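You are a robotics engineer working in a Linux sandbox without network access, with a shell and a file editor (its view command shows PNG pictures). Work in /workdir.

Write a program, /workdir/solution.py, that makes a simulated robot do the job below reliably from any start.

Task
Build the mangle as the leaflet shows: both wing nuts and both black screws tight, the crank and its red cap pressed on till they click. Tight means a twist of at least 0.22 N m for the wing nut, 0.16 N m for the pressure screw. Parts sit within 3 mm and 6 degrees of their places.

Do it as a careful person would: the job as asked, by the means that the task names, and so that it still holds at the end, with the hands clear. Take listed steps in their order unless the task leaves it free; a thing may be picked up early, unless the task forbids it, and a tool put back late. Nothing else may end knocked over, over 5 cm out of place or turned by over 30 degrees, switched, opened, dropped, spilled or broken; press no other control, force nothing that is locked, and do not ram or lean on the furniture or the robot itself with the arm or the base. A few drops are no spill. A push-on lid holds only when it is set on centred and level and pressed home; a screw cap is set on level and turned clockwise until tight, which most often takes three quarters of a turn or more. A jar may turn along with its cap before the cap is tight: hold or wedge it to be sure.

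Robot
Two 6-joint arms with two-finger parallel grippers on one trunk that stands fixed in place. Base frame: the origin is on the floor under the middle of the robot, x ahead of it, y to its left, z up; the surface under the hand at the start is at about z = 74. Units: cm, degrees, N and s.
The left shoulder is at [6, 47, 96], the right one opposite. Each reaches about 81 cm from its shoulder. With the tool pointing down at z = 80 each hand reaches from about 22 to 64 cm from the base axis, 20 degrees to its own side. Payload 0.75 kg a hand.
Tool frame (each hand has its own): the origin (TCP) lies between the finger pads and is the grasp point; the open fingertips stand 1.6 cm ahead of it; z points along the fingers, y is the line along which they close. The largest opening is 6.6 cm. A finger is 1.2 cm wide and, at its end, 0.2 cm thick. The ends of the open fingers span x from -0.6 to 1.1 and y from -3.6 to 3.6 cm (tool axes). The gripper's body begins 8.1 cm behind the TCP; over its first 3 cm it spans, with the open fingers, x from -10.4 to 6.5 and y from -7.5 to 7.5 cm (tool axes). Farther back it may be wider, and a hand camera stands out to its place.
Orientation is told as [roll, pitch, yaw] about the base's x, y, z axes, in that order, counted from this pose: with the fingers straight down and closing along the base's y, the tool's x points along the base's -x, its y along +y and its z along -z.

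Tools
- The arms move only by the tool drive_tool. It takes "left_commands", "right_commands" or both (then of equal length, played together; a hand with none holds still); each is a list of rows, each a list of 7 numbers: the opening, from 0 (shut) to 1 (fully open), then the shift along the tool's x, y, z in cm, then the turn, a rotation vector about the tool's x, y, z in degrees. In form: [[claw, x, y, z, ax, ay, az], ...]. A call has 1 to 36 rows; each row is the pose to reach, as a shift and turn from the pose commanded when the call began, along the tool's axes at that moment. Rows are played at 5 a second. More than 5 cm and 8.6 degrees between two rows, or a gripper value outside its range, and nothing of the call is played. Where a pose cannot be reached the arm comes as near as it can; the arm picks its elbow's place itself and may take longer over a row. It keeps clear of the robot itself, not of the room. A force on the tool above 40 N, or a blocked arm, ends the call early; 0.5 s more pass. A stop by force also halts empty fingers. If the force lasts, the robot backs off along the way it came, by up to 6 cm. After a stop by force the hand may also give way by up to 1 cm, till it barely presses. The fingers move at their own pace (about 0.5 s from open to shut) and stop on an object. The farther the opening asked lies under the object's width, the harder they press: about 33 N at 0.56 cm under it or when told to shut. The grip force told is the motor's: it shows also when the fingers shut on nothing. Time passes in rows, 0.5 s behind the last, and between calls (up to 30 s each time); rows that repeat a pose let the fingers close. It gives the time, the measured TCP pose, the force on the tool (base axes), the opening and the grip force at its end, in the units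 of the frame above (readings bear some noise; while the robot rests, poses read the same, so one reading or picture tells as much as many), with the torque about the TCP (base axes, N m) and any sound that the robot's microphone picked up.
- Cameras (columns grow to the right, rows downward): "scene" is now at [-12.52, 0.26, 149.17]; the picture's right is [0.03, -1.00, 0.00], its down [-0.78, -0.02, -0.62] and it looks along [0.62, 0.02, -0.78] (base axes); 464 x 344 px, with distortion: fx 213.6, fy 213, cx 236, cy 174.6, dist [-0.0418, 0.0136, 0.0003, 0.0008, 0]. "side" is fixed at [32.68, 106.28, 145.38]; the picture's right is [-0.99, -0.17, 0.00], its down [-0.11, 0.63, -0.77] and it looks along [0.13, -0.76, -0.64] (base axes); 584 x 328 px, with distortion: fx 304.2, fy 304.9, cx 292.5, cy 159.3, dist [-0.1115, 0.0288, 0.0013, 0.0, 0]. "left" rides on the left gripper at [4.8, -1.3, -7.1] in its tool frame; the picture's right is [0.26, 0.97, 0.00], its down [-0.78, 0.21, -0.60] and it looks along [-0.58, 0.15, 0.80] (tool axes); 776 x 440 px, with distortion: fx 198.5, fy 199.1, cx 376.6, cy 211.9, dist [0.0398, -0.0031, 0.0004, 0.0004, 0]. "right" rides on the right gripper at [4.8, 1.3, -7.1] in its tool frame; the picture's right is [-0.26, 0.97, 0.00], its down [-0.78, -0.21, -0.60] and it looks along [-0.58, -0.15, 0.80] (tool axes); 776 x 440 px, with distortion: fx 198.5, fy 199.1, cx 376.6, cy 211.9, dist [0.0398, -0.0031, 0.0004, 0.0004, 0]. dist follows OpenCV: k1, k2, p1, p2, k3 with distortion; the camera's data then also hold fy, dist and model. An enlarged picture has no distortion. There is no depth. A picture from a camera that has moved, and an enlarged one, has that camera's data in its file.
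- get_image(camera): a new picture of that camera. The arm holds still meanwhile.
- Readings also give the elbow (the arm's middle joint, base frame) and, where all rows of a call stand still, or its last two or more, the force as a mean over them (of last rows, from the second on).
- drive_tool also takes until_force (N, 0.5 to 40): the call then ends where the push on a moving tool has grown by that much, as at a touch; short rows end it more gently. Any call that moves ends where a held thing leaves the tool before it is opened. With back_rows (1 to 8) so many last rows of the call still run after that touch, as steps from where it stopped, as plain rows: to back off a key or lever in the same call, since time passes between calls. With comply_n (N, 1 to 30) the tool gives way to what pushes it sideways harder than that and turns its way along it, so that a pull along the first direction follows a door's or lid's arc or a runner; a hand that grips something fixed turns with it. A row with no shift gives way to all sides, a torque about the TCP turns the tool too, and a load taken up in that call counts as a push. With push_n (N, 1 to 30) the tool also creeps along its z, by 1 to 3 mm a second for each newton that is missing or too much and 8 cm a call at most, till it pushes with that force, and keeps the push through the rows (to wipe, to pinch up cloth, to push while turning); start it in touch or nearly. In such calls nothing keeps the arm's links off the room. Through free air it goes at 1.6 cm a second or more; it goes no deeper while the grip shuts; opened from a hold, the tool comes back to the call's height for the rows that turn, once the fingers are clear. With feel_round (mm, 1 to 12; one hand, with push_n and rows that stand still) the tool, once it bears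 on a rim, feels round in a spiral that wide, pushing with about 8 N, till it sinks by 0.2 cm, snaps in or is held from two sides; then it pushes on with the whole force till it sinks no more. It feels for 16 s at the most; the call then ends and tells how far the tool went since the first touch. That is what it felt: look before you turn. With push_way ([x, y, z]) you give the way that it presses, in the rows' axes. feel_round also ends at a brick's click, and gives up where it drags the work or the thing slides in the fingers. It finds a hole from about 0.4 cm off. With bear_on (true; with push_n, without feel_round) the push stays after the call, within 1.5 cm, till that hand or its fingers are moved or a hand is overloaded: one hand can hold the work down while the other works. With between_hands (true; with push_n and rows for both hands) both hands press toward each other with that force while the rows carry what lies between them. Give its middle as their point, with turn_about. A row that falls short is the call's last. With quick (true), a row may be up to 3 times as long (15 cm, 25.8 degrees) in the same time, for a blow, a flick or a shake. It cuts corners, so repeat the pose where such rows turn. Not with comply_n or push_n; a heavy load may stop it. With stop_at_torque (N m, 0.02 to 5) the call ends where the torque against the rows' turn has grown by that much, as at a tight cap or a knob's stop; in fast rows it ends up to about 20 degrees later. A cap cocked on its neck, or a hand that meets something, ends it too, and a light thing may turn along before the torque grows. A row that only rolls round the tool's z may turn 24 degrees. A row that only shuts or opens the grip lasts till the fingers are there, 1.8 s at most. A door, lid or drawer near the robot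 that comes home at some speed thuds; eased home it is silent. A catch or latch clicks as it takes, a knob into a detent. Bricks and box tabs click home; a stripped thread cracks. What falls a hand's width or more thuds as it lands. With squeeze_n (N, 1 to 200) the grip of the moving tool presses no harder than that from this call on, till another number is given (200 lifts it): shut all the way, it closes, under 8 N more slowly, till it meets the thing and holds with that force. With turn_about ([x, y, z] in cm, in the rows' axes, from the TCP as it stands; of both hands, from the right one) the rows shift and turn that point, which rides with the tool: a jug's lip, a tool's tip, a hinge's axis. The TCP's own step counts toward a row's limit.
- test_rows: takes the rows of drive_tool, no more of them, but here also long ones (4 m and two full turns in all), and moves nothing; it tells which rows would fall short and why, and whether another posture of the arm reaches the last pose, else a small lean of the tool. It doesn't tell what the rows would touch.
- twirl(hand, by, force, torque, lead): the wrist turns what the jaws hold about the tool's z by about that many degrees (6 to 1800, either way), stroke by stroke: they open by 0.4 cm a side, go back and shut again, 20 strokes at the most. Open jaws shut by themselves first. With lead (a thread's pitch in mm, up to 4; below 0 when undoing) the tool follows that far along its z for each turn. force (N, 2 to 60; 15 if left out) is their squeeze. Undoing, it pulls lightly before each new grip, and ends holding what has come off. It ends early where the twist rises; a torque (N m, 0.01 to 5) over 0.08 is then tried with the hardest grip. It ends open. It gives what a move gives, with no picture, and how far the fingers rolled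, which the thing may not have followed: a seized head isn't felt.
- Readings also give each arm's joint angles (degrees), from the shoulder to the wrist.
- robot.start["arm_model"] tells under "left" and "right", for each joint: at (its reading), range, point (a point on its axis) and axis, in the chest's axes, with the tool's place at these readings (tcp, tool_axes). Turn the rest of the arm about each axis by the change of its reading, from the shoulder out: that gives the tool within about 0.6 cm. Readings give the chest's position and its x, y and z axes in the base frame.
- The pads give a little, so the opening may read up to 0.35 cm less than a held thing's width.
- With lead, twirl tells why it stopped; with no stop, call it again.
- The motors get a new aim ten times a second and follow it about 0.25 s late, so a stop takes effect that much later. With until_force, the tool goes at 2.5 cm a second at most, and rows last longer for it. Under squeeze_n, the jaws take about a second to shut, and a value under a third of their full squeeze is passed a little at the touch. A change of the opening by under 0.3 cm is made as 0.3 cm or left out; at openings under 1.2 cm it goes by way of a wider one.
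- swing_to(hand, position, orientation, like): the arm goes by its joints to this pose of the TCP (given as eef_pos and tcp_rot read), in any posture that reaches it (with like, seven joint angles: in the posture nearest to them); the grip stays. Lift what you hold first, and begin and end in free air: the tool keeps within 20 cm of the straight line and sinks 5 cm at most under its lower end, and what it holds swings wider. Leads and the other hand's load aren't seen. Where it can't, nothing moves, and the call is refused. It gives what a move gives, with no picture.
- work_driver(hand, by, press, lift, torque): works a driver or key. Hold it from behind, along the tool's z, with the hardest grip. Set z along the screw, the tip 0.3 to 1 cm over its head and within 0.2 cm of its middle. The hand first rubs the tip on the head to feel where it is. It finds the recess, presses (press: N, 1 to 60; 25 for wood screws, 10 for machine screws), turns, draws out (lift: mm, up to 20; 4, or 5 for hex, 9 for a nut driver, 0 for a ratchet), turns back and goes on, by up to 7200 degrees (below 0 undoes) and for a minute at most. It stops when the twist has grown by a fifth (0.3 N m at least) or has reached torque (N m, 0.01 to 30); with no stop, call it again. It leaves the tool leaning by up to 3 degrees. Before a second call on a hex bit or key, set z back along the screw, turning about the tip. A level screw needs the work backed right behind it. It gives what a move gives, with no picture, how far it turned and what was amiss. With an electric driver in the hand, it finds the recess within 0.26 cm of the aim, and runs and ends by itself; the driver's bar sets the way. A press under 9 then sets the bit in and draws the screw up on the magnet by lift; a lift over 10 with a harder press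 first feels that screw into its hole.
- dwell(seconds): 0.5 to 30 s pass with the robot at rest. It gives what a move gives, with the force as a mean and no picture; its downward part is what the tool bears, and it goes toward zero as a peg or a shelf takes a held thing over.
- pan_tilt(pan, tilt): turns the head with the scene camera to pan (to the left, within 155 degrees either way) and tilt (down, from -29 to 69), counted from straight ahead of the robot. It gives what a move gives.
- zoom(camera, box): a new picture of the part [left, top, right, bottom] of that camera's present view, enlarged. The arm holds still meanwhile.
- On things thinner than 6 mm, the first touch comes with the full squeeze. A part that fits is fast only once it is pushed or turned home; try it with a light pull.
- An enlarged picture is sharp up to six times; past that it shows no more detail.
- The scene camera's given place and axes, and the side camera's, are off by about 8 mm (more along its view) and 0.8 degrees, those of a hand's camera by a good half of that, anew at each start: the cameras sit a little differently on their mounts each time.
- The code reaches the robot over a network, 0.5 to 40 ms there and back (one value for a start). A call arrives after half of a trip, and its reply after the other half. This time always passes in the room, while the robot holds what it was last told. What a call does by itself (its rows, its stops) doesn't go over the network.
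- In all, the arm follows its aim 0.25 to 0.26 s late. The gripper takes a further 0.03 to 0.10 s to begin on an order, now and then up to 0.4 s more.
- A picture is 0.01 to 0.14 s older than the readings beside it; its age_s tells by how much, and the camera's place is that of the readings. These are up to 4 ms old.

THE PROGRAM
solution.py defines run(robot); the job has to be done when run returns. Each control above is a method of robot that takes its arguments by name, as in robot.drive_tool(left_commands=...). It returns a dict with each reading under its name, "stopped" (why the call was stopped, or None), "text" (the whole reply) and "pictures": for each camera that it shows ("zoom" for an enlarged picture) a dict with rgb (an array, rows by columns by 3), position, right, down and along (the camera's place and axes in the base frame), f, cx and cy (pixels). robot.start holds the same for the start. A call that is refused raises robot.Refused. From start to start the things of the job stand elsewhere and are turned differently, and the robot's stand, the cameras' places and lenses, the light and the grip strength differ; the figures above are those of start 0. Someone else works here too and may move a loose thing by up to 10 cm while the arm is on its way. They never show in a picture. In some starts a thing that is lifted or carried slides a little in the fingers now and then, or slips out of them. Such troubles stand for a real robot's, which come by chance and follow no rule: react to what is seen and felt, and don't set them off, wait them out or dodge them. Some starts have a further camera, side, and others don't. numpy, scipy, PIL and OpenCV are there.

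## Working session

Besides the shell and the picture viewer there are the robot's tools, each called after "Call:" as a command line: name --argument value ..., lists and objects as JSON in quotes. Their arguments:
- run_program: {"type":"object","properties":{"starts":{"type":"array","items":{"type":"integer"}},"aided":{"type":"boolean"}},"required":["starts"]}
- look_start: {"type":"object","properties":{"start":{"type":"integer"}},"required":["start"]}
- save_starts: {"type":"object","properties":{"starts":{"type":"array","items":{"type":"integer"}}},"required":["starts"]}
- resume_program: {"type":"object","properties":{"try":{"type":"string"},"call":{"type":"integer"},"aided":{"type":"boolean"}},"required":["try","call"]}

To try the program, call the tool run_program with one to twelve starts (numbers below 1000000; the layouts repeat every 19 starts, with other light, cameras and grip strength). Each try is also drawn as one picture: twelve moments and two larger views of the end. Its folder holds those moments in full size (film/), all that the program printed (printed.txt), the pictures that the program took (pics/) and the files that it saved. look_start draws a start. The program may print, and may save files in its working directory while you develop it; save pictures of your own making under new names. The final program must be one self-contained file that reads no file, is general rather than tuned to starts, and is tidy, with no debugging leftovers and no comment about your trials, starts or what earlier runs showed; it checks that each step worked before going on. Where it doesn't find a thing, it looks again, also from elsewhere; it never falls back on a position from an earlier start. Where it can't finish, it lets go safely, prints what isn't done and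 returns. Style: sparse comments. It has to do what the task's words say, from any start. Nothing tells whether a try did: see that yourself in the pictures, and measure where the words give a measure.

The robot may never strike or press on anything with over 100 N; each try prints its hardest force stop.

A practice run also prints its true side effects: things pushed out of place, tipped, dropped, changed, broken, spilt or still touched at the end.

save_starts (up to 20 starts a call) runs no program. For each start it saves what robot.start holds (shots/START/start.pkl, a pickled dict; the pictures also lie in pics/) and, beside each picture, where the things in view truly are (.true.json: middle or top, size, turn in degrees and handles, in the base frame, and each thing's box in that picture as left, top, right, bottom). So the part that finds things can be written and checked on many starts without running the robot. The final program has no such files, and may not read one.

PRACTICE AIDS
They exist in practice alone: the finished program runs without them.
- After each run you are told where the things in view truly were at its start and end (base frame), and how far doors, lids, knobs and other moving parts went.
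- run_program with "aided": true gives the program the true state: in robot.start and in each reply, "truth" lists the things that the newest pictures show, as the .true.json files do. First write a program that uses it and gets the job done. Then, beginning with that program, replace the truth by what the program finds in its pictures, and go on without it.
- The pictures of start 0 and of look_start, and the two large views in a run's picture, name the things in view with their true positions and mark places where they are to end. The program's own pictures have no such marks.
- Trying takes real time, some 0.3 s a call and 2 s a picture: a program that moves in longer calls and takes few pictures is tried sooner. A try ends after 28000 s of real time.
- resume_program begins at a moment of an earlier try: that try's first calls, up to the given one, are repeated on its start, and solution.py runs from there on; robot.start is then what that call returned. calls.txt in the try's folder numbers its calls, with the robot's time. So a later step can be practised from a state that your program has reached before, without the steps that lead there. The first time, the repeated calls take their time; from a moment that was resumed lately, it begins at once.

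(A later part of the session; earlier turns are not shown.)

```bash
cd /workdir/dev; cat geo.py vis.py
```

```text
import math
import time

import cv2
import numpy as np
from scipy import ndimage, optimize
from scipy.spatial import ConvexHull, cKDTree
from scipy.spatial.transform import Rotation

# ---------------------------------------------------------------- geometry

DOWN = np.diag([-1.0, 1.0, -1.0])
EX, EY, EZ = np.eye(3)


def unit(v):
    v = np.asarray(v, float)
    return v / np.linalg.norm(v)


def wrap(deg, period=360.0):
    return (deg + period / 2) % period - period / 2


def rot(v):
    """Rotation matrix of a rotation vector in degrees."""
    return cv2.Rodrigues(np.radians(np.asarray(v, float)))[0]


def rotvec(R):
    return np.degrees(Rotation.from_matrix(R[:3, :3]).as_rotvec())


def pose(p=(0, 0, 0), R=None):
    T = np.eye(4)
    T[:3, 3] = p
    if R is not None:
        T[:3, :3] = R
    return T


def shift(x, y, z):
    return pose((x, y, z))


def turn(x, y, z):
    return pose(R=rot((x, y, z)))


def flat(x, y, z, yaw):
    return pose((x, y, z), rot((0, 0, yaw)))


def inv(T):
    return pose(-T[:3, :3].T @ T[:3, 3], T[:3, :3].T)


def apply(T, p):
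    return np.asarray(p, float) @ T[:3, :3].T + T[:3, 3]


def yaw_of(T):
    return math.degrees(math.atan2(T[1, 0], T[0, 0]))


def angle(a, b):
    return math.degrees(math.acos(np.clip(np.dot(unit(a), unit(b)), -1, 1)))


def gap(A, B):
    return np.linalg.norm(A[:3, 3] - B[:3, 3]), np.linalg.norm(rotvec(A[:3, :3].T @ B[:3, :3]))


def blend(A, B, s):
    R = A[:3, :3] @ rot(s * rotvec(A[:3, :3].T @ B[:3, :3]))
    return pose(A[:3, 3] + s * (B[:3, 3] - A[:3, 3]), R)


def swivel(a, b):
    """The shortest rotation that takes direction a to direction b."""
    axis = np.cross(unit(a), unit(b))
    n = np.linalg.norm(axis)
    return np.eye(3) if n < 1e-9 else rot(axis / n * angle(a, b))


def read_pose(reply, side):
    R = Rotation.from_euler('xyz', reply[side + '_tcp_rot'], degrees=True).as_matrix()
    return pose(reply[side + '_eef_pos'], R @ DOWN)


class Chain:
    """Kinematics of one arm, from the arm model in the start readings."""

    def __init__(self, start, side):
        model = start['arm_model'][side]
        used = [0, 1, 3, 4, 5, 6]
        at = np.array(model['at'], float)[used]
        self.limits = np.array(model['range'], float)[used]
        points = np.array(model['point'], float)[used] + start['chest position']
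        self.sign = float(np.sign(model['axis'][0][2]))
        self.base = points[1]
        out = rot((0, 0, self.sign * at[0])) @ EX
        upper = points[2] - points[1]
        self.upper = np.linalg.norm(upper)
        self.crook = math.degrees(math.atan2(upper @ out, upper[2])) - at[1]
        self.fore = np.linalg.norm(points[4] - points[2])
        self.hand = np.linalg.norm(np.array(model['tcp']) + start['chest position'] - points[4])
        self.mount = np.array([[0.0, 0, 1], [0, 1, 0], [-1, 0, 0]])
        self.signs = np.array([self.sign, 1, 1, self.sign, 1, self.sign])

    def frames(self, q):
        """Joint points, joint axes and the tool pose."""
        q = np.asarray(q, float) * self.signs
        R0 = rot((0, 0, q[0]))
        R1 = R0 @ rot((0, q[1] + self.crook, 0))
        elbow = self.base + R1[:, 2] * self.upper
        R2 = R0 @ rot((0, q[1] + q[2] - 90, 0))
        wrist = elbow + R2[:, 0] * self.fore
        R3 = R2 @ rot((q[3], 0, 0))
        R4 = R3 @ rot((0, q[4], 0))
        R5 = R4 @ rot((q[5], 0, 0))
        points = np.array([self.base, self.base, elbow, wrist, wrist, wrist])
        axes = np.array([EZ, R0[:, 1], R0[:, 1], R2[:, 0], R3[:, 1], R4[:, 0]]) * self.signs[:, None]
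        return points, axes, pose(wrist + R5[:, 0] * self.hand, R5 @ self.mount)

    def forward(self, q):
        return self.frames(q)[2]

    def jacobian(self, q):
        """Shift (cm) and turn (degrees) of the tool for each degree of each joint."""
        points, axes, T = self.frames(q)
        return np.vstack([np.radians(np.cross(axes, T[:3, 3] - points)).T, axes.T])

    def inverse(self, T, near=None, slack=0.0):
        """Joint angles for a tool pose, or None where it is out of reach."""
        w = T[:3, 3] - T[:3, 2] * self.hand - self.base
        d = np.linalg.norm(w)
        if d > self.upper + self.fore - slack or d < 8:
            return None
        azimuth = math.degrees(math.atan2(w[1], w[0]))
        bend = math.degrees(math.acos((d * d - self.upper ** 2 - self.fore ** 2) / (2 * self.upper * self.fore)))
        lift = math.degrees(math.acos((d * d + self.upper ** 2 - self.fore ** 2) / (2 * d * self.upper)))
        q1 = math.degrees(math.atan2(math.hypot(w[0], w[1]), w[2])) - lift - self.crook
        q2 = bend + self.crook
        M = (rot((0, 0, azimuth)) @ rot((0, q1 + q2 - 90, 0))).T @ T[:3, :3] @ self.mount.T
        best = None
        for s in (1, -1):
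            q4 = s * math.degrees(math.acos(np.clip(M[0, 0], -1, 1)))
            q3 = math.degrees(math.atan2(s * M[1, 0], -s * M[2, 0]))
            q5 = math.degrees(math.atan2(s * M[0, 1], s * M[0, 2]))
            q = np.array([azimuth, q1, q2, q3, q4, q5]) * self.signs
            if near is not None:
                q[3:] = near[3:] + wrap(q[3:] - near[3:])
                if best is None or np.abs(q - near).sum() < np.abs(best - near).sum():
                    best = q
            elif s == 1:
                best = q
        if (best < self.limits[:, 0] + 2 * slack).any() or (best > self.limits[:, 1] - 2 * slack).any():
            return None
        return best
from geo import *

# ---------------------------------------------------------------- shapes and model fitting


def box(x0, x1, y0, y1, z0, z1):
    return np.array([(x, y, z) for x in (x0, x1) for y in (y0, y1) for z in (z0, z1)], float)


def slab(x0, x1, outline):
    """A convex (y, z) outline drawn out along x."""
    return np.array([(x, y, z) for x in (x0, x1) for y, z in outline], float)


def lathe(profile, x=0.0, y=0.0, n=18):
    """A convex (z, radius) profile turned about an upright axis."""
    a = np.arange(n) * 2 * np.pi / n
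    grow = 2 / (1 + math.cos(np.pi / n))
    return np.vstack([np.c_[x + grow * r * np.cos(a), y + grow * r * np.sin(a), np.full(n, z)] for z, r in profile])


def ring(x, y, z, r, n=18):
    return lathe([(z, r)], x, y, n)


def mirrored(solids, axis):
    flip = np.ones(3)
    flip[axis] = -1
    return list(solids) + [s * flip for s in solids]


class Shape:
    """A union of convex solids, with points along its edges and along the rims of its holes."""

    def __init__(self, solids, rims=(), step=0.2, plain=(), only=None, colours=None, creases=True):
        self.solids = list(solids) + list(plain)
        self.colours = colours if isinstance(colours, list) else [colours] * len(self.solids)
        self.vertices = np.vstack(list(solids) + list(rims) + list(plain))
        planes, edges, first = [], [], 0
        for k, v in enumerate(self.solids):
            hull = ConvexHull(v)
            eq = hull.equations
            planes.append(eq[np.unique(np.round(eq, 3) + 0.0, axis=0, return_index=True)[1]])
            if k >= len(solids):
                continue
            for f, others in enumerate(hull.neighbors):
                for j, g in enumerate(others):
                    if g > f and eq[f, :3] @ eq[g, :3] < 0.9999:
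                        a, b = np.delete(hull.simplices[f], j) + first
                        sharp = creases and eq[f, :3] @ eq[g, :3] < 0.82
                        edges.append((a, b, eq[f, :3], eq[g, :3], sharp, False, self.colours[k] or ''))
            first += len(v)
        for v in rims:
            up = unit(np.cross(v[1] - v[0], v[2] - v[1]))
            edges += [(first + i, first + (i + 1) % len(v), up, up, True, True, '') for i in range(len(v))]
            first += len(v)
        self.planes = np.vstack(planes).astype(np.float32)
        self.starts = np.cumsum([0] + [len(p) for p in planes[:-1]])
        self.middles = np.array([(v.min(0) + v.max(0)) / 2 for v in self.solids])
        self.radii = np.array([np.linalg.norm(v - m, axis=1).max() for v, m in zip(self.solids, self.middles)])
        self.middle = (self.vertices.min(0) + self.vertices.max(0)) / 2
        if edges:
            self._sample(edges, step, only)

    def _sample(self, edges, step, only):
        a, b, n1, n2, sharp, rim, colour = (np.array(c) for c in zip(*edges))
        length = np.linalg.norm(self.vertices[b] - self.vertices[a], axis=1)
        count = np.maximum(1, np.round(length / step)).astype(int)
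        e = np.repeat(np.arange(len(a)), count)
        t = np.concatenate([(np.arange(c) + 0.5) / c for c in count])[:, None]
        points = (1 - t) * self.vertices[a[e]] + t * self.vertices[b[e]]
        along = ((self.vertices[b] - self.vertices[a]) / length[:, None])[e]
        across = np.cross(along, n1[e])
        angles = (np.arange(12) + 0.37) * np.pi / 6
        filled = sum(self.contains(points + 0.02 * (math.cos(w) * n1[e] + math.sin(w) * across)).astype(int)
                     for w in angles)
        real = rim[e] | (filled < 6) | ~sharp[e] & (filled < 7) | sharp[e] & (filled > 7) & (filled < 11)
        keep = real & (rim[e] | (length[e] > 0.25 * step) | (np.arange(len(e)) % 2 == 0))
        if only is not None:
            keep &= only(points)
        e = e[keep]
        self.links = (a[e], b[e], t[keep])
        self.points, self.along = points[keep], along[keep]
        self.n1, self.n2, self.sharp, self.colour = n1[e], n2[e], sharp[e], colour[e]
        self.inner = filled[keep] > 7

    def distance(self, points):
        """A lower bound on each point's distance from the shape; below zero inside it."""
        d = self.planes[:, :3] @ points.T.astype(np.float32) + self.planes[:, 3:]
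        return np.min([part.max(0) for part in np.split(d, self.starts[1:])], axis=0)

    def contains(self, points):
        return self.distance(points) < 0

    def hides(self, points, eye, margin=0.03):
        """Which of the points this shape hides from the eye (all in its own frame)."""
        hidden = np.zeros(len(points), bool)
        rays = points - eye
        length = np.linalg.norm(rays, axis=1)
        to_middle = self.middles - eye
        reach = (rays / length[:, None]) @ to_middle.T
        near = ((to_middle ** 2).sum(1) - reach ** 2 < self.radii ** 2) & (reach - self.radii < length[:, None])
        for k in np.flatnonzero(near.any(0)):
            i = np.flatnonzero(near[:, k] & ~hidden)
            planes = self.planes[self.starts[k]:self.starts[k + 1] if k + 1 < len(self.starts) else None]
            a = points[i] @ planes[:, :3].T + planes[:, 3] + margin
            b = planes[:, :3] @ eye + planes[:, 3] + margin
            t = a / (a - b + 1e-12)
            enter = np.where(a > 0, np.where(b > 0, 2.0, t), 0.0).max(1)
            leave = np.where((a <= 0) & (b > 0), t, 1.0).min(1)
            hidden[i] = enter < leave
        return hidden


class View:
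    """One picture with its lens. Poses of things are given in the camera's frame."""

    def __init__(self, picture, tint=None):
        self.rgb = np.ascontiguousarray(picture['rgb'])
        self.h, self.w = self.rgb.shape[:2]
        self.f = np.array([picture['f'], picture.get('fy', picture['f'])])
        self.c = np.array([picture['cx'], picture['cy']]) - 0.5
        self.dist = np.array(picture.get('dist', [0] * 5), float)
        u, _, vt = np.linalg.svd(np.c_[picture['right'], picture['down'], picture['along']])
        self.told = pose(picture['position'], u @ vt)
        self.smooth = cv2.GaussianBlur(self.rgb.astype(np.float32), (0, 0), 0.7)
        self._bearings, self._likes = {}, {}
        logs = np.log(self.smooth + 8)
        self.chroma, self.light = logs[..., ::2] - logs[..., 1:2], logs.mean(2)
        if tint is not None:
            self.balance(tint)

    def balance(self, tint):
        """Takes the table's colour and brightness in this picture as the measure for all others."""
        chroma, light = self.chroma[::4, ::4], self.light[::4, ::4]
        table = (np.abs(chroma - tint).max(2) < 0.05) & (light > 4.5)
        enough = table.mean() > 0.04
        self.tint = np.median(chroma[table], axis=0) if enough else np.asarray(tint, np.float32)
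        self.level = float(np.percentile(light[table], 60)) if enough else 5.3

    def like(self, colour):
        """For each pixel, from 0 to 1, how well it suits a colour."""
        if colour not in self._likes:
            r, b = np.moveaxis(self.chroma - self.tint, 2, 0)
            light = self.light - self.level
            if colour == 'green':
                m = ramp(-r, 0.14, 0.3) * ramp(-r - 2 * b, -0.05, 0.1)
            elif colour == 'red':
                m = ramp(r + np.minimum(b, 0), 0.2, 0.4)
            elif colour == 'brass':
                m = ramp(-b - 1.2 * r, 0.18, 0.35) * ramp(r, -0.25, -0.15) * ramp(-b, 0.25, 0.4)
            elif colour == 'blue':
                m = ramp(b - r, 0.3, 0.5) * ramp(b, 0.1, 0.2)
            elif colour == 'wood':
                r = r + 0.1 * ramp(self.smooth[..., 0], 225, 250)
                m = ramp(r - b, 0.11, 0.22) * ramp(r - 0.2 * b, 0.04, 0.09) * ramp(-b, 0.01, 0.06)
                m *= (1 - self.like('brass')) * (1 - self.like('red'))
            elif colour == 'plain':
                m = 1 - np.max([self.like(c) for c in ('green', 'red', 'brass', 'blue', 'wood')], axis=0)
            elif colour == 'white':
                m = ramp(b - r, 0.05, 0.11) * ramp(light, -0.25, -0.05) * self.like('plain')
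            elif colour == 'cream':
                m = ramp(light, 0.04, 0.12) * self.like('plain')
            elif colour == 'black':
                m = ramp(-light, 0.45, 0.75) * ramp(b - r, 0.0, 0.08) * self.like('plain')
            elif colour == 'steel':
                m = np.maximum(ramp(b - r, 0.06, 0.13), ramp(-light, 0.8, 1.2))
                m = m * cv2.erode(self.like('plain'), np.ones((3, 3)))
            else:
                m = ramp(-np.hypot(r, b), -0.11, -0.07) * ramp(-np.abs(light + 0.15), -0.5, -0.35)
            self._likes[colour] = m.astype(np.float32)
        return self._likes[colour]

    def project(self, p):
        p = np.atleast_2d(p)
        x = p[:, :2] / np.maximum(p[:, 2:], 0.3)
        if self.dist.any():
            k1, k2, p1, p2 = self.dist[:4]
            r = np.minimum((x ** 2).sum(1), 6.0)
            xy = 2 * x[:, 0] * x[:, 1]
            x = x * (1 + k1 * r + k2 * r * r)[:, None] + np.c_[p1 * xy + p2 * (r + 2 * x[:, 0] ** 2),
                                                               p2 * xy + p1 * (r + 2 * x[:, 1] ** 2)]
        return x * self.f + self.c

    def rays(self, uv):
        K = np.array([[self.f[0], 0, self.c[0]], [0, self.f[1], self.c[1]], [0, 0, 1]])
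        x = cv2.undistortPoints(np.array(uv, float).reshape(-1, 1, 2), K, self.dist)[:, 0]
        return np.c_[x, np.ones(len(x))]

    def inside(self, uv, border=3):
        return (uv >= border).all(-1) & (uv[..., 0] < self.w - border) & (uv[..., 1] < self.h - border)

    def outline(self, shape, T, others=(), limit=900):
        """The edge points of a shape that can be seen: indices, pixels and normals in the picture."""
        eye = inv(T)[:3, 3]
        to_eye = eye - shape.points
        f1, f2 = (to_eye * shape.n1).sum(1) > 0, (to_eye * shape.n2).sum(1) > 0
        i = np.flatnonzero((f1 != f2) | shape.sharp & f1)
        p = apply(T, shape.points[i])
        i = i[self.inside(self.project(p)) & (p[:, 2] > 1)]
        if len(i) > 2 * limit:
            i = i[np.linspace(0, len(i) - 1, 2 * limit).astype(int)]
        i = i[~shape.hides(shape.points[i], eye)]
        for other, P in others:
            back = inv(P)
            i = i[~other.hides(apply(back @ T, shape.points[i]), back[:3, 3], -0.03)]
        p = apply(T, shape.points[i])
        uv = self.project(p)
        d = self.project(p + 0.01 * shape.along[i] @ T[:3, :3].T) - uv
        size = np.linalg.norm(d, axis=1)
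        normal = np.c_[-d[:, 1], d[:, 0]] / np.maximum(size, 1e-9)[:, None]
        out = self.project(p + 0.01 * (shape.n1[i] + shape.n2[i]) @ T[:3, :3].T) - uv
        normal *= np.where((out * normal).sum(1) < 0, -1, 1)[:, None]
        ok = size > 0.0025 * self.f[0] / p[:, 2]
        return i[ok], uv[ok], normal[ok], (f1 != f2)[i[ok]] & ~shape.inner[i[ok]]

    def profiles(self, uv, normal, reach):
        """How much like an edge the picture is at each step along each normal."""
        s = np.arange(-reach - 1, reach + 2, dtype=np.float32)
        line = (uv[:, None] + s[None, :, None] * normal[:, None]).astype(np.float32)
        side = (np.c_[normal[:, 1], -normal[:, 0]][:, None] * 1.2).astype(np.float32)
        a, b, c = (cv2.remap(self.smooth, line + k * side, None, cv2.INTER_LINEAR, borderMode=cv2.BORDER_REPLICATE)
                   for k in (-1, 0, 1))
        mean = (a + b + c) / 3
        level = ndimage.uniform_filter1d(mean.mean(2), 9, axis=1, mode='nearest')[:, 1:-1] + 40
        across = tinted_norm(mean[:, 2:] - mean[:, :-2]) / 2
        lengthwise = tinted_norm(c - a)[:, 1:-1] / 2.4
        return np.maximum(across - 0.8 * lengthwise, 0) / level

    def suits(self, uv, normal, offset, colour, rim, apart=0.6):
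        """How well the colours on the two sides of each edge agree with the shape."""
        factor = np.ones(offset.shape)
        for name in set(colour) - {'', 'cream'}:
            i = np.flatnonzero(colour == name)
            inner, outer = (cv2.remap(self.like(name), (uv[i, None] + (offset[i] + s)[..., None] * normal[i, None])
                                      .astype(np.float32), None, cv2.INTER_LINEAR) for s in (-2.2, 2.2))
            agree = np.where(rim[i, None], inner * (1 - apart * outer), np.minimum(inner, outer))
            floor = 0.5 if name in ('steel', 'white', 'black') else 0.15
            factor[i] = floor + (1 - floor) * agree
        return factor

    def bearings(self, stride):
        """Edge strength for each of twelve directions, at a stride, with an empty border."""
        if stride not in self._bearings:
            image = self.smooth[:self.h // stride * stride, :self.w // stride * stride]
            image = cv2.resize(image, (self.w // stride, self.h // stride), interpolation=cv2.INTER_AREA)
            grey = image.mean(2, keepdims=True)
            level = cv2.blur(grey, (7, 7)) + 40
            image = np.dstack([grey, 1.22 * (image - grey)])
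            gx, gy = (cv2.Sobel(image, cv2.CV_32F, a, 1 - a, scale=0.125) for a in (1, 0))
            xx, xy, yy = (gx * gx).sum(2), (gx * gy).sum(2), (gy * gy).sum(2)
            size = np.sqrt(np.hypot(xx - yy, 2 * xy)) / level
            size = size ** 2 / (size ** 2 + 0.03 ** 2)
            direction = np.arctan2(2 * xy, xx - yy)
            maps = [size * np.maximum(np.cos(direction - k * np.pi / 6), 0) ** 3 for k in range(12)]
            maps = np.array([cv2.GaussianBlur(m.astype(np.float32), (0, 0), 1.0) for m in maps])
            self._bearings[stride] = np.pad(maps, ((0, 0), (1, 1), (1, 1)))
        return self._bearings[stride]


def ramp(x, low, high):
    return np.clip((x - low) / (high - low), 0, 1)


def tinted_norm(d):
    grey = d.mean(-1)
    return np.sqrt(grey ** 2 + 1.5 * ((d - grey[..., None]) ** 2).sum(-1))


def peaks(strength, count=4):
    """Offsets and weights of the strongest maxima in each profile."""
    left, mid, right = strength[:, :-2], strength[:, 1:-1], strength[:, 2:]
    height = np.where((mid > left) & (mid >= right), mid, 0)
    j = np.argsort(-height, axis=1)[:, :count]
    left, mid, right, height = (np.take_along_axis(a, j, 1) for a in (left, mid, right, height))
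    offset = j + 1 - strength.shape[1] // 2 + np.clip(0.5 * (left - right) / (left - 2 * mid + right - 1e-9), -0.5, 0.5)
    return offset, height ** 2 / (height ** 2 + 0.025 ** 2) * (0.5 + 0.5 * height / (height.max(1, keepdims=True) + 1e-6))


def twist(x):
    return pose(x[:3], rot(x[3:]))


def untwist(T):
    return np.r_[T[:3, 3], rotvec(T)]


def pixel_rates(view, T, points, normal):
    """Pixels along each normal for each cm and degree of a step of the body in its own frame."""
    p = apply(T, points)
    uv = view.project(p)
    g = np.stack([((view.project(p + 0.001 * T[:3, k]) - uv) * normal).sum(1) for k in range(3)], 1) / 0.001
    return np.c_[g, np.radians(np.cross(points, g))]


def pull(offset, weight, now, sigma):
    """Where each edge point is drawn to, and how firmly."""
    w = weight * np.exp(-0.5 * ((offset - now[:, None]) / sigma) ** 2)
    total = w.sum(1)
    return (w * offset).sum(1) / (total + 1e-9), total / (total + 0.25)


def spread(*sigmas):
    """The information matrix of independent errors."""
    return np.diag(1.0 / np.array(sigmas, float) ** 2)


def carry(T):
    """Maps a step in the frame T to the same step in T's parent frame."""
    R, (x, y, z) = T[:3, :3], T[:3, 3]
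    A = np.zeros((6, 6))
    A[:3, :3] = A[3:, 3:] = R
    A[:3, 3:] = np.radians(np.array([[0, -z, y], [z, 0, -x], [-y, x, 0]]) @ R)
    return A


class Fit:
    def __init__(self, T, score=0.0, count=0, info=None):
        self.T, self.score, self.count = T, score, count
        self.info = np.zeros((6, 6)) if info is None else info


def refine(view, shape, T, prior, others=(), reaches=(10, 4), anchor=None):
    """Fits a shape's pose to the edges in a picture; prior is the information on steps away from anchor."""
    anchor = T if anchor is None else anchor
    fit = Fit(T)
    for reach in reaches:
        i, uv, normal, rim = view.outline(shape, T, others)
        if len(i) < 12:
            return Fit(T)
        offset, weight = peaks(view.profiles(uv, normal, reach + 2))
        weight = weight * view.suits(uv, normal, offset, shape.colour[i], rim)
        trust = np.where(rim, 1.0, 0.6) * min(1.0, 60 / len(i))
        points = shape.points[i]
        rough = 0.025 * view.f[0] / apply(T, points)[:, 2]
        for sigma in np.geomspace(reach / 2, max(0.8, reach / 7), 7):
            now = ((view.project(apply(T, points)) - uv) * normal).sum(1)
            target, firm = pull(offset, weight, now, sigma)
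            J = pixel_rates(view, T, points, normal)
            w = firm * trust / (max(0.5, 0.5 * sigma) ** 2 + rough ** 2)
            H = J.T @ (J * w[:, None])
            T = T @ twist(np.linalg.solve(H + prior, J.T @ (w * (target - now)) - prior @ untwist(inv(anchor) @ T)))
        now = ((view.project(apply(T, points)) - uv) * normal).sum(1)
        close = (weight * np.exp(-0.5 * ((offset - now[:, None]) / 1.3) ** 2)).max(1)
        fit = Fit(T, float(close @ trust / trust.sum()), len(i), H)
    return fit


def slide(view, shape, T, radius, others=(), keep=1):
    """Tries a shape at every shift in the picture up to radius (pixels); gives the best poses with their scores."""
    i, uv, normal, rim = view.outline(shape, T, others, 250)
    if len(i) < 12:
        return [(0.0, T)]
    stride = max(1, int(radius / 14))
    maps = view.bearings(stride)
    k = np.round(np.arctan2(normal[:, 1], normal[:, 0]) / np.pi * len(maps)).astype(int) % len(maps)
    steps = np.arange(-(int(radius) // stride), int(radius) // stride + 1)
    u = np.clip(np.round((uv[:, 0, None] + 0.5) / stride - 0.5).astype(int) + steps + 1, 0, maps.shape[2] - 1)
    v = np.clip(np.round((uv[:, 1, None] + 0.5) / stride - 0.5).astype(int) + steps + 1, 0, maps.shape[1] - 1)
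    trust = np.where(rim, 1.0, 0.5)
    score = np.tensordot(trust, maps[k[:, None, None], v[:, :, None], u[:, None, :]], 1) / trust.sum()
    score *= 1 - 0.15 * (steps[:, None] ** 2 + steps ** 2) / steps[-1] ** 2
    tops = np.argwhere(score == ndimage.maximum_filter(score, 5))
    tops = tops[np.argsort(-score[tuple(tops.T)])[:keep]]
    middle = np.median(uv, axis=0)
    here = view.rays(middle)[0]
    return [(float(score[a, b]), pose(R=swivel(here, view.rays(middle + stride * steps[[b, a]])[0])) @ T) for a, b in tops]


def paint(mask, pixels):
    hull = cv2.convexHull(np.clip(pixels * 8, -1e6, 1e6).astype(np.int32))
    cv2.fillConvexPoly(mask, hull, 1.0, cv2.LINE_8, 3)


def covered(view, others):
    """The pixels that other shapes take up."""
    mask = np.zeros((view.h, view.w), np.float32)
    for shape, T in others:
        for solid in shape.solids:
            p = apply(T, solid)
            if (p[:, 2] > 0.3).any():
                paint(mask, view.project(p))
    return mask


class Plan:
    """A picture as seen straight down from the camera's place, to scale at one height."""

    def __init__(self, view, camera, middle, half, height, scale, others=()):
        self.view, self.eye, self.height, self.scale = view, camera[:3, 3], height, scale
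        self.corner = np.asarray(middle[:2], float) - half
        self.size = np.maximum(np.round(2 * np.broadcast_to(half, 2) * scale).astype(int), 2)
        grid = np.mgrid[:self.size[1], :self.size[0]][::-1].reshape(2, -1).T / scale + self.corner
        p = apply(inv(camera), np.c_[grid, np.full(len(grid), height)])
        uv = view.project(p)
        uv[(p[:, 2] < 1) | (np.linalg.norm(p[:, :2], axis=1) > 2.4 * p[:, 2])] = -10
        self.uv = uv.reshape(self.size[1], self.size[0], 2).astype(np.float32)
        self.known = self.warp(1 - cv2.dilate(covered(view, others), np.ones((5, 5))))

    def warp(self, image):
        return cv2.remap(image, self.uv, None, cv2.INTER_LINEAR)

    def pixels(self, p):
        drop = (self.eye[2] - self.height) / np.maximum(self.eye[2] - p[:, 2:], 0.5)
        return (self.eye[:2] + (p[:, :2] - self.eye[:2]) * drop - self.corner) * self.scale

    def match(self, shape, T, reach):
        """The best shift of a shape up to reach (cm), by how its colours fill its silhouette."""
        hulls = [self.pixels(apply(T, s)) for s in shape.solids]
        band, reach = max(2, round(0.5 * self.scale)), max(1, round(reach * self.scale))
        low = np.floor(np.vstack(hulls).min(0)).astype(int) - band
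        size = np.ceil(np.vstack(hulls).max(0)).astype(int) + band + 1 - low
        masks = {c: np.zeros(size[::-1], np.float32) for c in shape.colours if c}
        for hull, colour in zip(hulls, shape.colours):
            if colour:
                paint(masks[colour], hull - low)
        whole = np.max(list(masks.values()), axis=0)
        score = 0
        for colour, mask in masks.items():
            edge = cv2.dilate(mask, np.ones((2 * band + 1,) * 2)) * (1 - whole)
            kernel = (mask - 0.7 * edge * mask.sum() / max(edge.sum(), 1)) / sum(m.sum() for m in masks.values())
            score = score + cv2.matchTemplate(self.window(colour, low - reach, size + 2 * reach), kernel, cv2.TM_CCORR)
        _, best, _, at = cv2.minMaxLoc(score)
        return best, shift(*(np.array(at) - reach) / self.scale, 0) @ T

    def like(self, colour):
        if not hasattr(self, colour):
            setattr(self, colour, self.warp(self.view.like(colour)) * self.known + 0.3 * (1 - self.known))
        return getattr(self, colour)

    def window(self, colour, low, size):
        move = np.array([[1, 0, -low[0]], [0, 1, -low[1]]], np.float32)
        return cv2.warpAffine(self.like(colour), move, tuple(map(int, size)), flags=cv2.INTER_NEAREST, borderValue=0.3)
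```

```bash
cd /workdir/dev; cat shapes.py world.py
```

```text
from vis import *

# ---------------------------------------------------------------- the hand and the parts (cm)

TIP = 1.6
PAD_X = 0.3


def finger_shapes():
    wedge = np.array([(0.874, 0, TIP), (-0.146, 0, TIP), (1.746, 0.427, -3), (-1.744, 0.427, -3),
                      (0.874, 0.065, TIP), (-0.146, 0.065, TIP), (1.773, 2.129, -3), (-1.744, 2.129, -3)])
    root = np.array([(x, y, z) for x, z in ((1.75, -3), (-1.75, -3), (1.9, -4), (1.9, -9), (-1.9, -9), (-2.3, -5.3))
                     for y in (0.5, 2.13 if z == -3 else 2.6)])
    hump = np.array([(1.92 + 0.9 * math.cos(a), y, -5.15 + 0.9 * math.sin(a)) for a in np.arange(10) * np.pi / 5
                     for y in (0.6, 2.6)])
    return [[s * (1, k, 1) for s in (wedge, root, hump)] for k in (1, -1)]


FINGERS = [Shape([], plain=s) for s in finger_shapes()]


BODY = Shape([], plain=[
    np.vstack([box(-1.9, 1.9, -7.7, 7.7, -10.1, -7.7), box(-2.5, 2.2, -7.7, 7.7, -10.1, -9.5), box(-3.4, 3, -2, 2, -10.1, -9.5)]),
    box(-3.5, 2.6, -2.6, 2.6, -14, -9.5), box(-3.5, 3.5, -3.5, 3.5, -23, -14),
    slab(-2.2, 2.2, [(-10.4, -9.6), (-11.45, -12.1), (-8.1, -13.8), (-3.3, -13.8), (-3.3, -10.2)])[:, [1, 0, 2]],
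    slab(-2.1, 2.1, [(1.9, -8.4), (5.7, -7.3), (6.65, -8.5), (5.15, -9.7), (1.9, -9.4)])[:, [1, 0, 2]]])


def fingers(T, opening):
    return [(f, T @ shift(0, k * opening / 2, 0)) for f, k in zip(FINGERS, (1, -1))]


def find_mount(view, told, opening):
    """The tool's true pose in the hand camera's frame, from the outline of the fingertips."""
    solids = [s[0] + (0, k * opening / 2, 0) for s, k in zip(finger_shapes(), (1, -1))]
    tips = Shape(solids, step=0.12, only=lambda p: p[:, 2] > -2.6)
    prior = spread(0.4, 0.4, 0.5, 0.3, 0.3, 0.3)
    fits = [refine(view, tips, T, prior, reaches=(20, 10, 5, 3), anchor=told)
            for _, T in slide(view, tips, told, 0.11 * view.f[0], keep=3)]
    return max(fits, key=lambda f: f.score)


WALL_X, STUD_Y, POST_TOP, STUD_TOP = 10.5, 3.1, 16.2, 19.6
BRACKET_TOP, BRACKET_PIN_Y, BAR = 6.8, 6.8, 1.15


def frame_shape():
    half = [slab(9.8, 11.2, [(0.81, 4.2), (4.6, 4.2), (4.6, 12.2), (1.5, 12.2), (0.81, 11.42)]),
            box(9.8, 11.2, 1.5, 4.6, 12.2, POST_TOP - 0.05),
            slab(9.8, 11.2, [(4.6, 4.2), (8.6, 6.22), (8.6, BRACKET_TOP), (4.6, BRACKET_TOP)]),
            lathe([(BRACKET_TOP, 0.3), (8.2, 0.3), (8.35, 0.16)], WALL_X, BRACKET_PIN_Y, 12)]
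    wall = mirrored(half, 1) + [slab(9.8, 11.2, [(-6.38, 1.2), (6.38, 1.2), (4.6, 4.2), (-4.6, 4.2)]),
                                box(8.63, 8.93, -5.17, 5.17, 1.2, 1.78)]
    solids = mirrored(wall, 0) + mirrored([box(-8.93, 8.93, 5.17, 5.47, 1.2, 1.78)], 1)
    solids.append(np.vstack([box(-12.2, 12.2, -7.5, 7.5, 0.15, 1.05), box(-12.05, 12.05, -7.35, 7.35, 0, 1.2)]))
    for k in (1, -1):
        solids.append(lathe([(POST_TOP - 0.05, 0.38), (19.35, 0.38), (19.5, 0.24)], k * WALL_X, k * STUD_Y, 12))
        solids.append(lathe([(POST_TOP - 0.05, 0.37), (17.12, 0.37), (17.27, 0.23)], k * WALL_X, -k * STUD_Y, 12))
    return Shape(solids, step=0.25, only=lambda p: p[:, 2] > 0.5, colours=['green'] * (len(solids) - 4) + ['steel'] * 4)


def cheeks():
    """A bearing: two notched flanges and the web between them."""
    r, zc = 0.66, 1.82
    arc = [(r * math.cos(a), zc - r * math.sin(a)) for a in np.radians([0, 30, 60, 90])]
    half = [slab(0.79, 1.18, [(0.98, 2.2), (1.9, 2.2), (1.9, 0), (r, 0), (r, 1.86)])]
    half += [slab(0.79, 1.18, [a, b, (b[0], 0), (a[0], 0)]) for a, b in zip(arc, arc[1:])]
    return mirrored(mirrored(half, 1), 0) + [box(-0.79, 0.79, -0.745, 0.745, 0.01, 1.08)]


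def lying(profile, n=24):
    return lathe(profile, n=n)[:, [2, 0, 1]]


def roller_shape(colour, end):
    body = lying([(-8.5, 1.9), (-8.4, 2.0), (8.4, 2.0), (8.5, 1.9)])
    steel = [lying([(-12.4, 0.6), (end, 0.6)], 16)]
    if end > 13:
        steel += [lying([(a, r), (b, r)], 16) for a, b, r in ((-9.0, -8.5, 1.0), (8.5, 9.0, 1.0), (11.85, 12.45, 0.9))]
    return Shape([body] + steel, step=0.15, colours=[colour] + ['steel'] * len(steel))


def pan_shape():
    def rim(x, y, r, z):
        return np.array([(sx * (x - r) + r * math.cos(a), sy * (y - r) + r * math.sin(a), z)
                         for k, (sx, sy) in enumerate(((1, 1), (-1, 1), (-1, -1), (1, -1)))
                         for a in (k + np.arange(4) / 3) * np.pi / 2])
    return Shape([np.vstack([rim(8.45, 4.95, 0.45, 0), rim(8.48, 4.98, 0.45, 1.98)])], step=0.2, colours='white')


def bar_shape():
    rib = np.array([(k * x, y, z) for k in (1, -1) for y in (0.5, -0.5)
                    for x, z in ((7.8, BAR), (7.8, 1.6), (5.5, 2.22), (2.5, 2.5), (0.1, 2.58))])
    holes = [ring(k * WALL_X, j * STUD_Y, BAR + 0.001, 0.44, 12) for k in (1, -1) for j in (-1, 0, 1)]
    return Shape(mirrored([box(9.2, 11.8, -4.6, 4.6, 0, BAR)], 0) + [box(-9.2, 9.2, -1.3, 1.3, 0, BAR), rib],
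                 holes, step=0.15, colours='green')


def board_shape():
    return Shape([box(-11.8, 11.8, -1.8, 2.0, 0, 1.0), box(-8.5, 8.5, 2.0, 4.0, 0, 1.0)],
                 [ring(k * WALL_X, 0, 1.001, 0.37, 12) for k in (1, -1)], step=0.15, colours='wood')


def nut_shape():
    wing = np.array([(x, y, z) for y in (-0.17, 0.17)
                     for x, z in ((0.7, 0.23), (1.61, 0.79), (1.7, 1.95), (1.22, 1.95), (0.61, 1.17))])
    return Shape([lathe([(0, 0.81), (1.17, 0.81)])] + mirrored([wing], 0), [ring(0, 0, 1.171, 0.44)],
                 step=0.08, colours='steel')


KNOB_Z, KNOB_TOP = 4.5, 5.65


def screw_shape():
    lobe = np.array([(k * (x - d), j * y, z) for z, d in ((KNOB_Z, 0), (KNOB_TOP - 0.12, 0), (KNOB_TOP, 0.12))
                     for x, y in ((1.58, 0.12), (1.45, 0.36), (1.12, 0.65)) for k in (1, -1) for j in (1, -1)])
    return Shape([apply(turn(0, 0, 60 * k), lobe) for k in range(3)] + [lathe([(0, 0.38), (KNOB_Z, 0.38)], n=12)],
                 step=0.1, colours=['black'] * 3 + ['steel'])


def crank_shape():
    grip = lathe([(0.9, 0.64), (2.9, 1.01), (6.0, 1.01), (6.35, 0.62)], 4.6, 0, 24)
    return Shape([lathe([(0, 1.16), (1.5, 1.16)], n=24), box(0, 5.2, -0.76, 0.76, 0, 0.9), grip],
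                 [ring(0, 0, 1.501, 0.61)], step=0.1, colours=['green', 'green', 'wood'])


class Kind:
    """A sort of thing: its shape, the colour to look for, the turn after which it repeats, its height at rest."""

    def __init__(self, shape, colour, period, count=1, rest=0.0):
        self.shape, self.colour, self.period, self.count, self.rest = shape, colour, period, count, rest
        self.low, self.high = shape.vertices.min(0), shape.vertices.max(0)
        self.size = np.linalg.norm((self.high - self.low)[:2]) / 2
        grid = np.stack(np.meshgrid(*[np.linspace(a + 0.05, b - 0.05, math.ceil((b - a) / 1.1) + 1)
                                      for a, b in zip(self.low, self.high)]), -1).reshape(-1, 3)
        points = np.vstack([shape.vertices, shape.points, grid[shape.contains(grid)]])
        self.cloud = points[np.unique(np.round(points / 0.6), axis=0, return_index=True)[1]]


SCREW_X, SCREW_REST = 3.05, 1.0
KINDS = {
    'frame': Kind(frame_shape(), 'green', 180),
    'top bar': Kind(bar_shape(), 'green', 180),
    'blue roller': Kind(roller_shape('blue', 12.4), 'blue', 180, rest=2.8),
    'drive roller': Kind(roller_shape('cream', 15.3), 'cream', 360, rest=2.8),
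    'rack': Kind(Shape(mirrored([box(4.6, 6.4, -6.3, 6.3, 0, 1.8)], 0) + [box(-4.6, 4.6, -0.6, 0.6, 0, 0.7)],
                       colours='wood'), 'wood', 180),
    'board': Kind(board_shape(), 'wood', 360, 2),
    'pan': Kind(pan_shape(), 'white', 180),
    'block': Kind(Shape([box(-5, 5, -2, 2, 0, 3)], step=0.15, colours='wood'), 'wood', 180),
    'screw': Kind(screw_shape(), 'black', 60, 2, SCREW_REST),
    'crank': Kind(crank_shape(), 'green', 360),
    'red bearing': Kind(Shape([s * (1, 1, -1) + (0, 0, 2.2) for s in cheeks()]
                              + [lathe([(2.19, 0.6), (3.2, 0.6), (3.4, 0.4)])], step=0.1, colours='red'), 'red', 180, 2),
    'cap': Kind(Shape([lathe([(0, 1.05), (1.1, 1.05), (1.3, 0.98), (1.45, 0.8)], n=24)], step=0.08, colours='red',
                      creases=False), 'red', 0),
    'brass bearing': Kind(Shape(cheeks(), step=0.1, colours='brass'), 'brass', 180, 2),
    'button': Kind(Shape([lathe([(0.72, 1.1), (1.4, 1.1), (1.5, 1.0)], n=24), lathe([(0, 0.42), (0.2, 0.62), (0.72, 0.62)])],
                         step=0.08, colours='brass', creases=False), 'brass', 0, 2),
    'spring': Kind(Shape([lathe([(0, 0.85), (0.12, 0.97), (2.7, 0.97), (2.82, 0.85)], n=24)], step=0.08, colours='steel',
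                         creases=False), 'steel', 0, 2),
    'wing nut': Kind(nut_shape(), 'steel', 180, 2),
}
from shapes import *

# ---------------------------------------------------------------- what is where

TABLE = 74.0
SLOP = np.diag([0.05, 0.05, 0.05, 0.1, 0.1, 0.1]) ** 2
LARGE = [['frame'], ['top bar'], ['blue roller'], ['pan'], ['drive roller']]
SMALL = [['board'], ['block'], ['crank'], ['red bearing'], ['cap'], ['brass bearing'], ['button'], ['spring', 'wing nut']]


class Trouble(Exception):
    pass


class Lost(Exception):
    """A thing has left the hand, or is not where it was."""


class Mark:
    """A place on the table where a thing has lain still."""

    def __init__(self, T):
        self.T = T


class Thing:
    """A thing lies at a mark, sits at a place in another thing, or is in a hand."""

    def __init__(self, name, T):
        self.name, self.kind = name, KINDS[name]
        self.shape = self.kind.shape
        self.lay(T)

    def lay(self, T):
        self.mark, self.host, self.seat = Mark(T), None, None

    def attach(self, host, seat):
        self.mark, self.host, self.seat = None, host, seat

    @property
    def T(self):
        return self.mark.T if self.host is None else self.host.T @ self.seat

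    def within(self, other):
        return self is other or isinstance(self.host, Thing) and self.host.within(other)

    def carried_by(self, arm):
        return self.host is arm is not None or isinstance(self.host, Thing) and self.host.carried_by(arm)


class Head:
    """The scene camera, with the error of its mount."""
    sigmas = np.array([0.8, 0.8, 1.2, 0.8, 0.8, 0.8])

    def __init__(self):
        self.errors, self.doubt = np.zeros(6), np.diag(self.sigmas ** 2)

    def forward(self, told):
        return told @ twist(self.errors)

    def rates(self, told):
        return np.eye(6)


class Sight:
    """A picture, the rig that bore the camera, and the camera's pose on that rig."""

    def __init__(self, view, rig, q, lens, screens=()):
        self.view, self.rig, self.q, self.lens, self.screens = view, rig, q, lens, list(screens)

    @property
    def camera(self):
        return self.rig.forward(self.q) @ self.lens


def levelled(T, height):
    return flat(T[0, 3], T[1, 3], height, yaw_of(T))


def grounded(T, eye, height):
    """A pose moved along the line of sight to a height, and levelled."""
    return levelled(pose(eye + (T[:3, 3] - eye) * (height - eye[2]) / (T[2, 3] - eye[2]), T[:3, :3]), height)


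def stitch(whole, tiles, scale=8.0, low=(16, -58), high=(94, 104)):
    """Joins pictures taken from one point into one that looks straight down."""
    eye = whole.told[:3, 3]
    w, h = round((high[1] - low[1]) * scale), round((high[0] - low[0]) * scale)
    v, u = np.mgrid[:h, :w].reshape(2, -1)
    points = np.c_[high[0] - v / scale, high[1] - u / scale, np.full(w * h, TABLE)]
    total, weights, base = np.zeros((h, w, 3), np.float32), np.full((h, w, 1), 1e-9, np.float32), None
    for view in [whole] + tiles:
        uv = view.project(apply(inv(view.told), points)).reshape(h, w, 2).astype(np.float32)
        image = cv2.remap(view.rgb, uv, None, cv2.INTER_CUBIC).astype(np.float32)
        edge = np.minimum(uv, np.float32((view.w - 1, view.h - 1)) - uv).min(2)
        weight = ramp(edge, 2, 30)[..., None] ** 2
        if base is None:
            base, weight = image, weight * 1e-3
        else:
            fair = (edge > 8) & (base.min(2) > 70) & (np.maximum(base, image).max(2) < 240)
            if fair.sum() > 500:
                image *= np.median(base[fair] / (image[fair] + 0.5), axis=0)
        total += weight * image
        weights += weight
    return dict(rgb=np.clip(total / weights, 0, 255).astype(np.uint8), f=scale * (eye[2] - TABLE), position=eye,
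                cx=(high[1] - eye[1]) * scale + 0.5, cy=(high[0] - eye[0]) * scale + 0.5, right=-EY, down=-EX, along=-EZ)


def table_tint(view, camera):
    """The table's colour in a picture, or None if little of the table is in it."""
    uv = np.mgrid[0:view.w:4, 0:view.h:4].reshape(2, -1).T
    d = view.rays(uv) @ camera[:3, :3].T
    p = camera[:3, 3] + d * ((TABLE - camera[2, 3]) / d[:, 2:])
    uv = uv[(d[:, 2] < 0) & (p[:, 0] > 27) & (p[:, 0] < 62) & (p[:, 1] > -30) & (p[:, 1] < 70)]
    chroma, light = view.chroma[uv[:, 1], uv[:, 0]], view.light[uv[:, 1], uv[:, 0]]
    return np.median(chroma[light > np.median(light)], axis=0) if len(uv) > 300 else None


class World:
    def __init__(self):
        self.things, self.sightings = [], []
        self.head = Head()
        self.top, self.hidden, self.backdrop = None, np.array([[0, 0, 99.0]]), np.zeros((0, 3))

    def all(self, name):
        return [t for t in self.things if t.name == name]

    @property
    def frame(self):
        return self.all('frame')[0]

    def parts_of(self, thing):
        return [t for t in self.things if t.within(thing)]

    def screens(self, sight, skip=()):
        """All that may stand between a camera and a thing, in the camera's frame."""
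        back = inv(sight.camera)
        return sight.screens + [(t.shape, back @ t.T) for t in self.things if t not in skip]

    def outline_table(self, sight):
        """The table's edges are the first long straight lines outward from its middle."""
        view = sight.view
        edges = np.minimum(tinted_norm(cv2.morphologyEx(view.smooth, cv2.MORPH_GRADIENT, np.ones((5, 5)))), 30)

        def lines(out, distances, along, slope):
            out, side = rot((0, 0, slope)) @ out, rot((0, 0, slope + 90)) @ out
            p = distances[:, None, None] * out + along[:, None] * side + TABLE * EZ
            uv = view.project(apply(inv(sight.camera), p.reshape(-1, 3))).reshape(len(distances), -1, 2)
            return np.percentile(cv2.remap(edges, uv.astype(np.float32), None, cv2.INTER_LINEAR, borderValue=30), 15, axis=1)

        sides = ((-EX, np.arange(-33, -17, 0.2), np.arange(-65, 30.0)), (EY, np.arange(62, 106, 0.2), np.arange(-68, -30.0)),
                 (-EY, np.arange(25, 60, 0.2), np.arange(30, 68.0)))
        slope = max(np.arange(-4, 4.1, 0.25), key=lambda slope: lines(*sides[0], slope).sum())
        self.top = np.array([(1, 0, -84)] + [(*(rot((0, 0, slope)) @ out)[:2], -distances[found.argmax() if found.any() else -1] - 0.2)
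                                            for out, distances, along in sides
                                            for found in [lines(out, distances, along, slope) > 9]])

    def cloud(self, skip=(), arm=None):
        """Points on all things, but for some and for what an arm carries."""
        return np.vstack([apply(t.T, t.kind.cloud) for t in self.things if t not in skip and not t.carried_by(arm)]
                         + [self.backdrop])

    def inland(self, points):
        """How far points lie inside the table's edge, and outside the stretch that the leaflet hides."""
        points = np.atleast_2d(points)[:, :2]
        inside, outside = ((points @ planes[:, :2].T + planes[:, 2]).max(1) for planes in (self.top, self.hidden))
        return np.minimum(-inside, outside)

    def outline_leaflet(self, sight):
        """What stands pale and unknown behind the frame is the leaflet."""
        plan = Plan(sight.view, sight.camera, (52, 22), np.array([40, 82]), TABLE, 2, self.screens(sight))
        pale = (plan.like('table') < 0.5) & (plan.like('cream') + plan.like('white') > 0.7)
        points = np.argwhere(cv2.morphologyEx(pale.astype(np.uint8), cv2.MORPH_OPEN, np.ones((3, 3))))[:, ::-1]
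        points = points / plan.scale + plan.corner
        local = apply(inv(self.frame.T), np.c_[points, np.zeros(len(points))])
        points = points[(local[:, 1] > 9) & (np.abs(points[:, 1] - self.frame.T[1, 3] * points[:, 0] / self.frame.T[0, 3]) < 32)]
        if len(points) > 100:
            hull = ConvexHull(points)
            self.hidden = hull.equations - (0, 0, 1.0)
            columns = np.round(points[:, 1] / 1.5)
            self.backdrop = np.array([(points[columns == c, 0].min() + 0.5, 1.5 * c, TABLE + z)
                                      for c in np.unique(columns) for z in np.arange(0, 32, 1.5)])

    def leeway(self, sight, X, shift_sigma, yaw_sigma):
        """What is known beforehand of a thing that lies on the table at X in the camera's frame."""
        A = carry(inv(sight.lens @ X))
        J = sight.rig.rates(sight.q)
        up = carry(pose(R=(sight.camera @ X)[:3, :3].T))
        loose = up @ np.diag([shift_sigma, shift_sigma, 0.06, 0.2, 0.2, yaw_sigma]) ** 2 @ up.T
        return np.linalg.inv(A @ (J @ sight.rig.doubt @ J.T + SLOP) @ A.T + loose)

    def polish(self, sight, kind, T, others, spread_cm=0.6):
        """Fits the edges of a thing that lies near T."""
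        X = inv(sight.camera) @ T
        prior = self.leeway(sight, X, spread_cm, 6 if kind.period else 0.5)
        reach = int(np.clip(spread_cm * sight.view.f[0] / apply(X, kind.shape.middle)[2], 4, 24))
        return refine(sight.view, kind.shape, X, prior, others, (reach, max(3, reach // 2), 3))

    def track(self, sight, thing, prior, radius, skip=()):
        """Fits a thing that is thought to be within radius (cm) of where it is believed to be."""
        X, view, others = inv(sight.camera) @ thing.T, sight.view, self.screens(sight, [thing, *skip])
        pixels = radius * view.f[0] / max(np.linalg.norm(apply(X, thing.shape.middle)), 5)
        starts = [X] + ([T for _, T in slide(view, thing.shape, X, pixels, others, 3)] if pixels > 7 else [])
        reach = int(np.clip(pixels / 2, 6, 20))
        fits = [refine(view, thing.shape, T, prior, others, (reach, reach // 2 + 1, 3), X) for T in starts]
        return max(fits, key=lambda f: f.score * min(f.count, 0.7 * fits[0].count + 1))

    def find(self, sight, kind, middle, half, skip=(), yaws=None, rests=None):
        """The likeliest thing of a kind in a stretch of table: its score and its fit."""
        others, camera = self.screens(sight, skip), sight.camera
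        shape, half = kind.shape, np.broadcast_to(half, 2).astype(float)
        found = []
        for rest in [shift(0, 0, kind.rest)] if rests is None else rests:
            upright = rest[2, 2] > 0.99
            period = kind.period if upright else 360
            step = 30 if kind.size < 2.5 else 15 if kind.size < 6 else 8
            angles = np.arange(0, max(period, 1), step) if yaws is None or not period else yaws
            centre = apply(rest, shape.middle)
            plan = Plan(sight.view, camera, middle, half + 1.5 * kind.size + 3, TABLE + centre[2],
                        8 if kind.size < 6 else 3, others)
            mass = cv2.GaussianBlur(plan.like(kind.colour) * plan.known, (0, 0), 0.4 * kind.size * plan.scale)
            cells = np.ceil(half / 7).astype(int)
            for cell in np.ndindex(*cells):
                at = middle[:2] + half * ((2 * np.array(cell) + 1) / cells - 1)
                reach = (half / cells).max()
                a, b = (np.maximum((at + k * reach - plan.corner) * plan.scale, 0).astype(int) for k in (-1, 1))
                if mass[a[1]:b[1] + 1, a[0]:b[0] + 1].max() < 0.1:
                    continue
                poses = [flat(*at, TABLE, yaw) @ shift(-centre[0], -centre[1], 0) @ rest for yaw in angles]
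                tries = sorted((plan.match(shape, T, reach) for T in poses), key=lambda m: -m[0])
                found += [(*m, plan, step if period else 0) for m in tries[:3] if self.inland(m[1][:3, 3])[0] > 0]
        best = (0.0, None)
        for _, T, plan, step in sorted(found, key=lambda m: -m[0])[:5]:
            poses = [pose(T[:3, 3], rot((0, 0, a * step)) @ T[:3, :3]) for a in ((-0.33, 0, 0.33) if step else (0,))]
            fill, T = max((plan.match(shape, P, 0.3 * kind.size + 0.5) for P in poses), key=lambda m: m[0])
            fit = self.polish(sight, kind, T, others, 0.3 + 0.03 * kind.size)
            fit.fill = fill
            score = math.sqrt(max(fill, 0) * fit.score)
            if score > best[0]:
                best = (score, fit)
        return best

    def note(self, sight, thing, fit):
        """Records a sighting of a thing on the table, and betters the calibration with all sightings."""
        X = sight.lens @ fit.T
        A = carry(inv(X))
        ray = np.r_[inv(fit.T)[:3, 3], 0, 0, 0] * (0.002 + 0.015 / thing.kind.size)
        cover = np.linalg.inv(fit.info / 6 + np.eye(6) * 1e-3) + A @ SLOP @ A.T + np.outer(ray, ray)
        self.sightings.append((sight.rig, sight.q, X, A, np.linalg.inv(cover), thing.mark))

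    def sighted(self, mark):
        return any(s[5] is mark for s in self.sightings)

    def calibrate(self, rounds=2):
        rigs, marks = ({id(s[k]): s[k] for s in self.sightings} for k in (0, 5))
        sizes = [len(r.sigmas) for r in rigs.values()] + [3] * len(marks)
        where = {key: np.arange(a, a + n) for key, a, n in zip([*rigs, *marks], np.cumsum([0] + sizes), sizes)}
        for _ in range(rounds):
            H, g = np.eye(sum(sizes)) * 1e-3, np.zeros(sum(sizes))
            for key, rig in rigs.items():
                H[where[key], where[key]] += 1 / rig.sigmas ** 2
                g[where[key]] -= rig.errors / rig.sigmas ** 2
            for rig, q, X, A, W, mark in self.sightings:
                r = untwist(inv(mark.T) @ rig.forward(q) @ X)
                across = carry(pose(R=mark.T[:3, :3].T))[:, [0, 1, 5]]
                J, i = np.c_[A @ rig.rates(q), -across], np.r_[where[id(rig)], where[id(mark)]]
                JW = J.T @ W / math.sqrt(1 + r @ W @ r / 16)
                H[np.ix_(i, i)] += JW @ J
                g[i] -= JW @ r
            doubt = np.linalg.inv(H)
            x = doubt @ g
            for key, rig in rigs.items():
                rig.errors, rig.doubt = rig.errors + x[where[key]], doubt[np.ix_(where[key], where[key])]
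            for key, mark in marks.items():
                dx, dy, yaw = x[where[key]]
                mark.T = pose(mark.T[:3, 3] + (dx, dy, 0), rot((0, 0, yaw)) @ mark.T[:3, :3])

    def take_stock(self, sight, groups=LARGE + SMALL, middle=np.array([48.0, 22.0]), half=(26, 72)):
        """Finds the things that are not yet known."""
        for group in groups:
            while True:
                names = [n for n in group if len(self.all(n)) < KINDS[n].count]
                tries = [(*self.find(sight, KINDS[n], middle, half), n) for n in names if n != 'drive roller']
                for blue in self.all('blue roller') if names == ['drive roller'] else []:
                    yaws = yaw_of(blue.T) + np.array([0, 180])
                    tries = [(*self.find(sight, KINDS[names[0]], apply(blue.T, (0, k * 7.5, 0)), 2, yaws=yaws), names[0])
                             for k in (1, -1)]
                score, fit, name = max(tries, key=lambda t: t[0], default=(0, None, None))
                if score < 0.3:
                    break
                self.add(sight, name, fit).score = (score, fit.fill, fit.score)

    def add(self, sight, name, fit):
        T = grounded(sight.camera @ fit.T, sight.camera[:3, 3], TABLE + KINDS[name].rest)
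        if name == 'frame' and T[0, 1] < 0:
            T, fit.T, fit.info = T @ turn(0, 0, 180), fit.T @ turn(0, 0, 180), carry(turn(0, 0, 180)) @ fit.info @ carry(turn(0, 0, 180))
        thing = Thing(name, T)
        self.things.append(thing)
        self.note(sight, thing, fit)
        if name == 'block':
            for k in (1, -1):
                self.things.append(Thing('screw', T))
                self.things[-1].attach(thing, shift(k * SCREW_X, 0, SCREW_REST))
        if name == 'drive roller' and self.all('blue roller'):
            self.things.append(Thing('rack', levelled(pose((T + self.all('blue roller')[0].T)[:3, 3] / 2, T[:3, :3]), TABLE)))
        return thing
```

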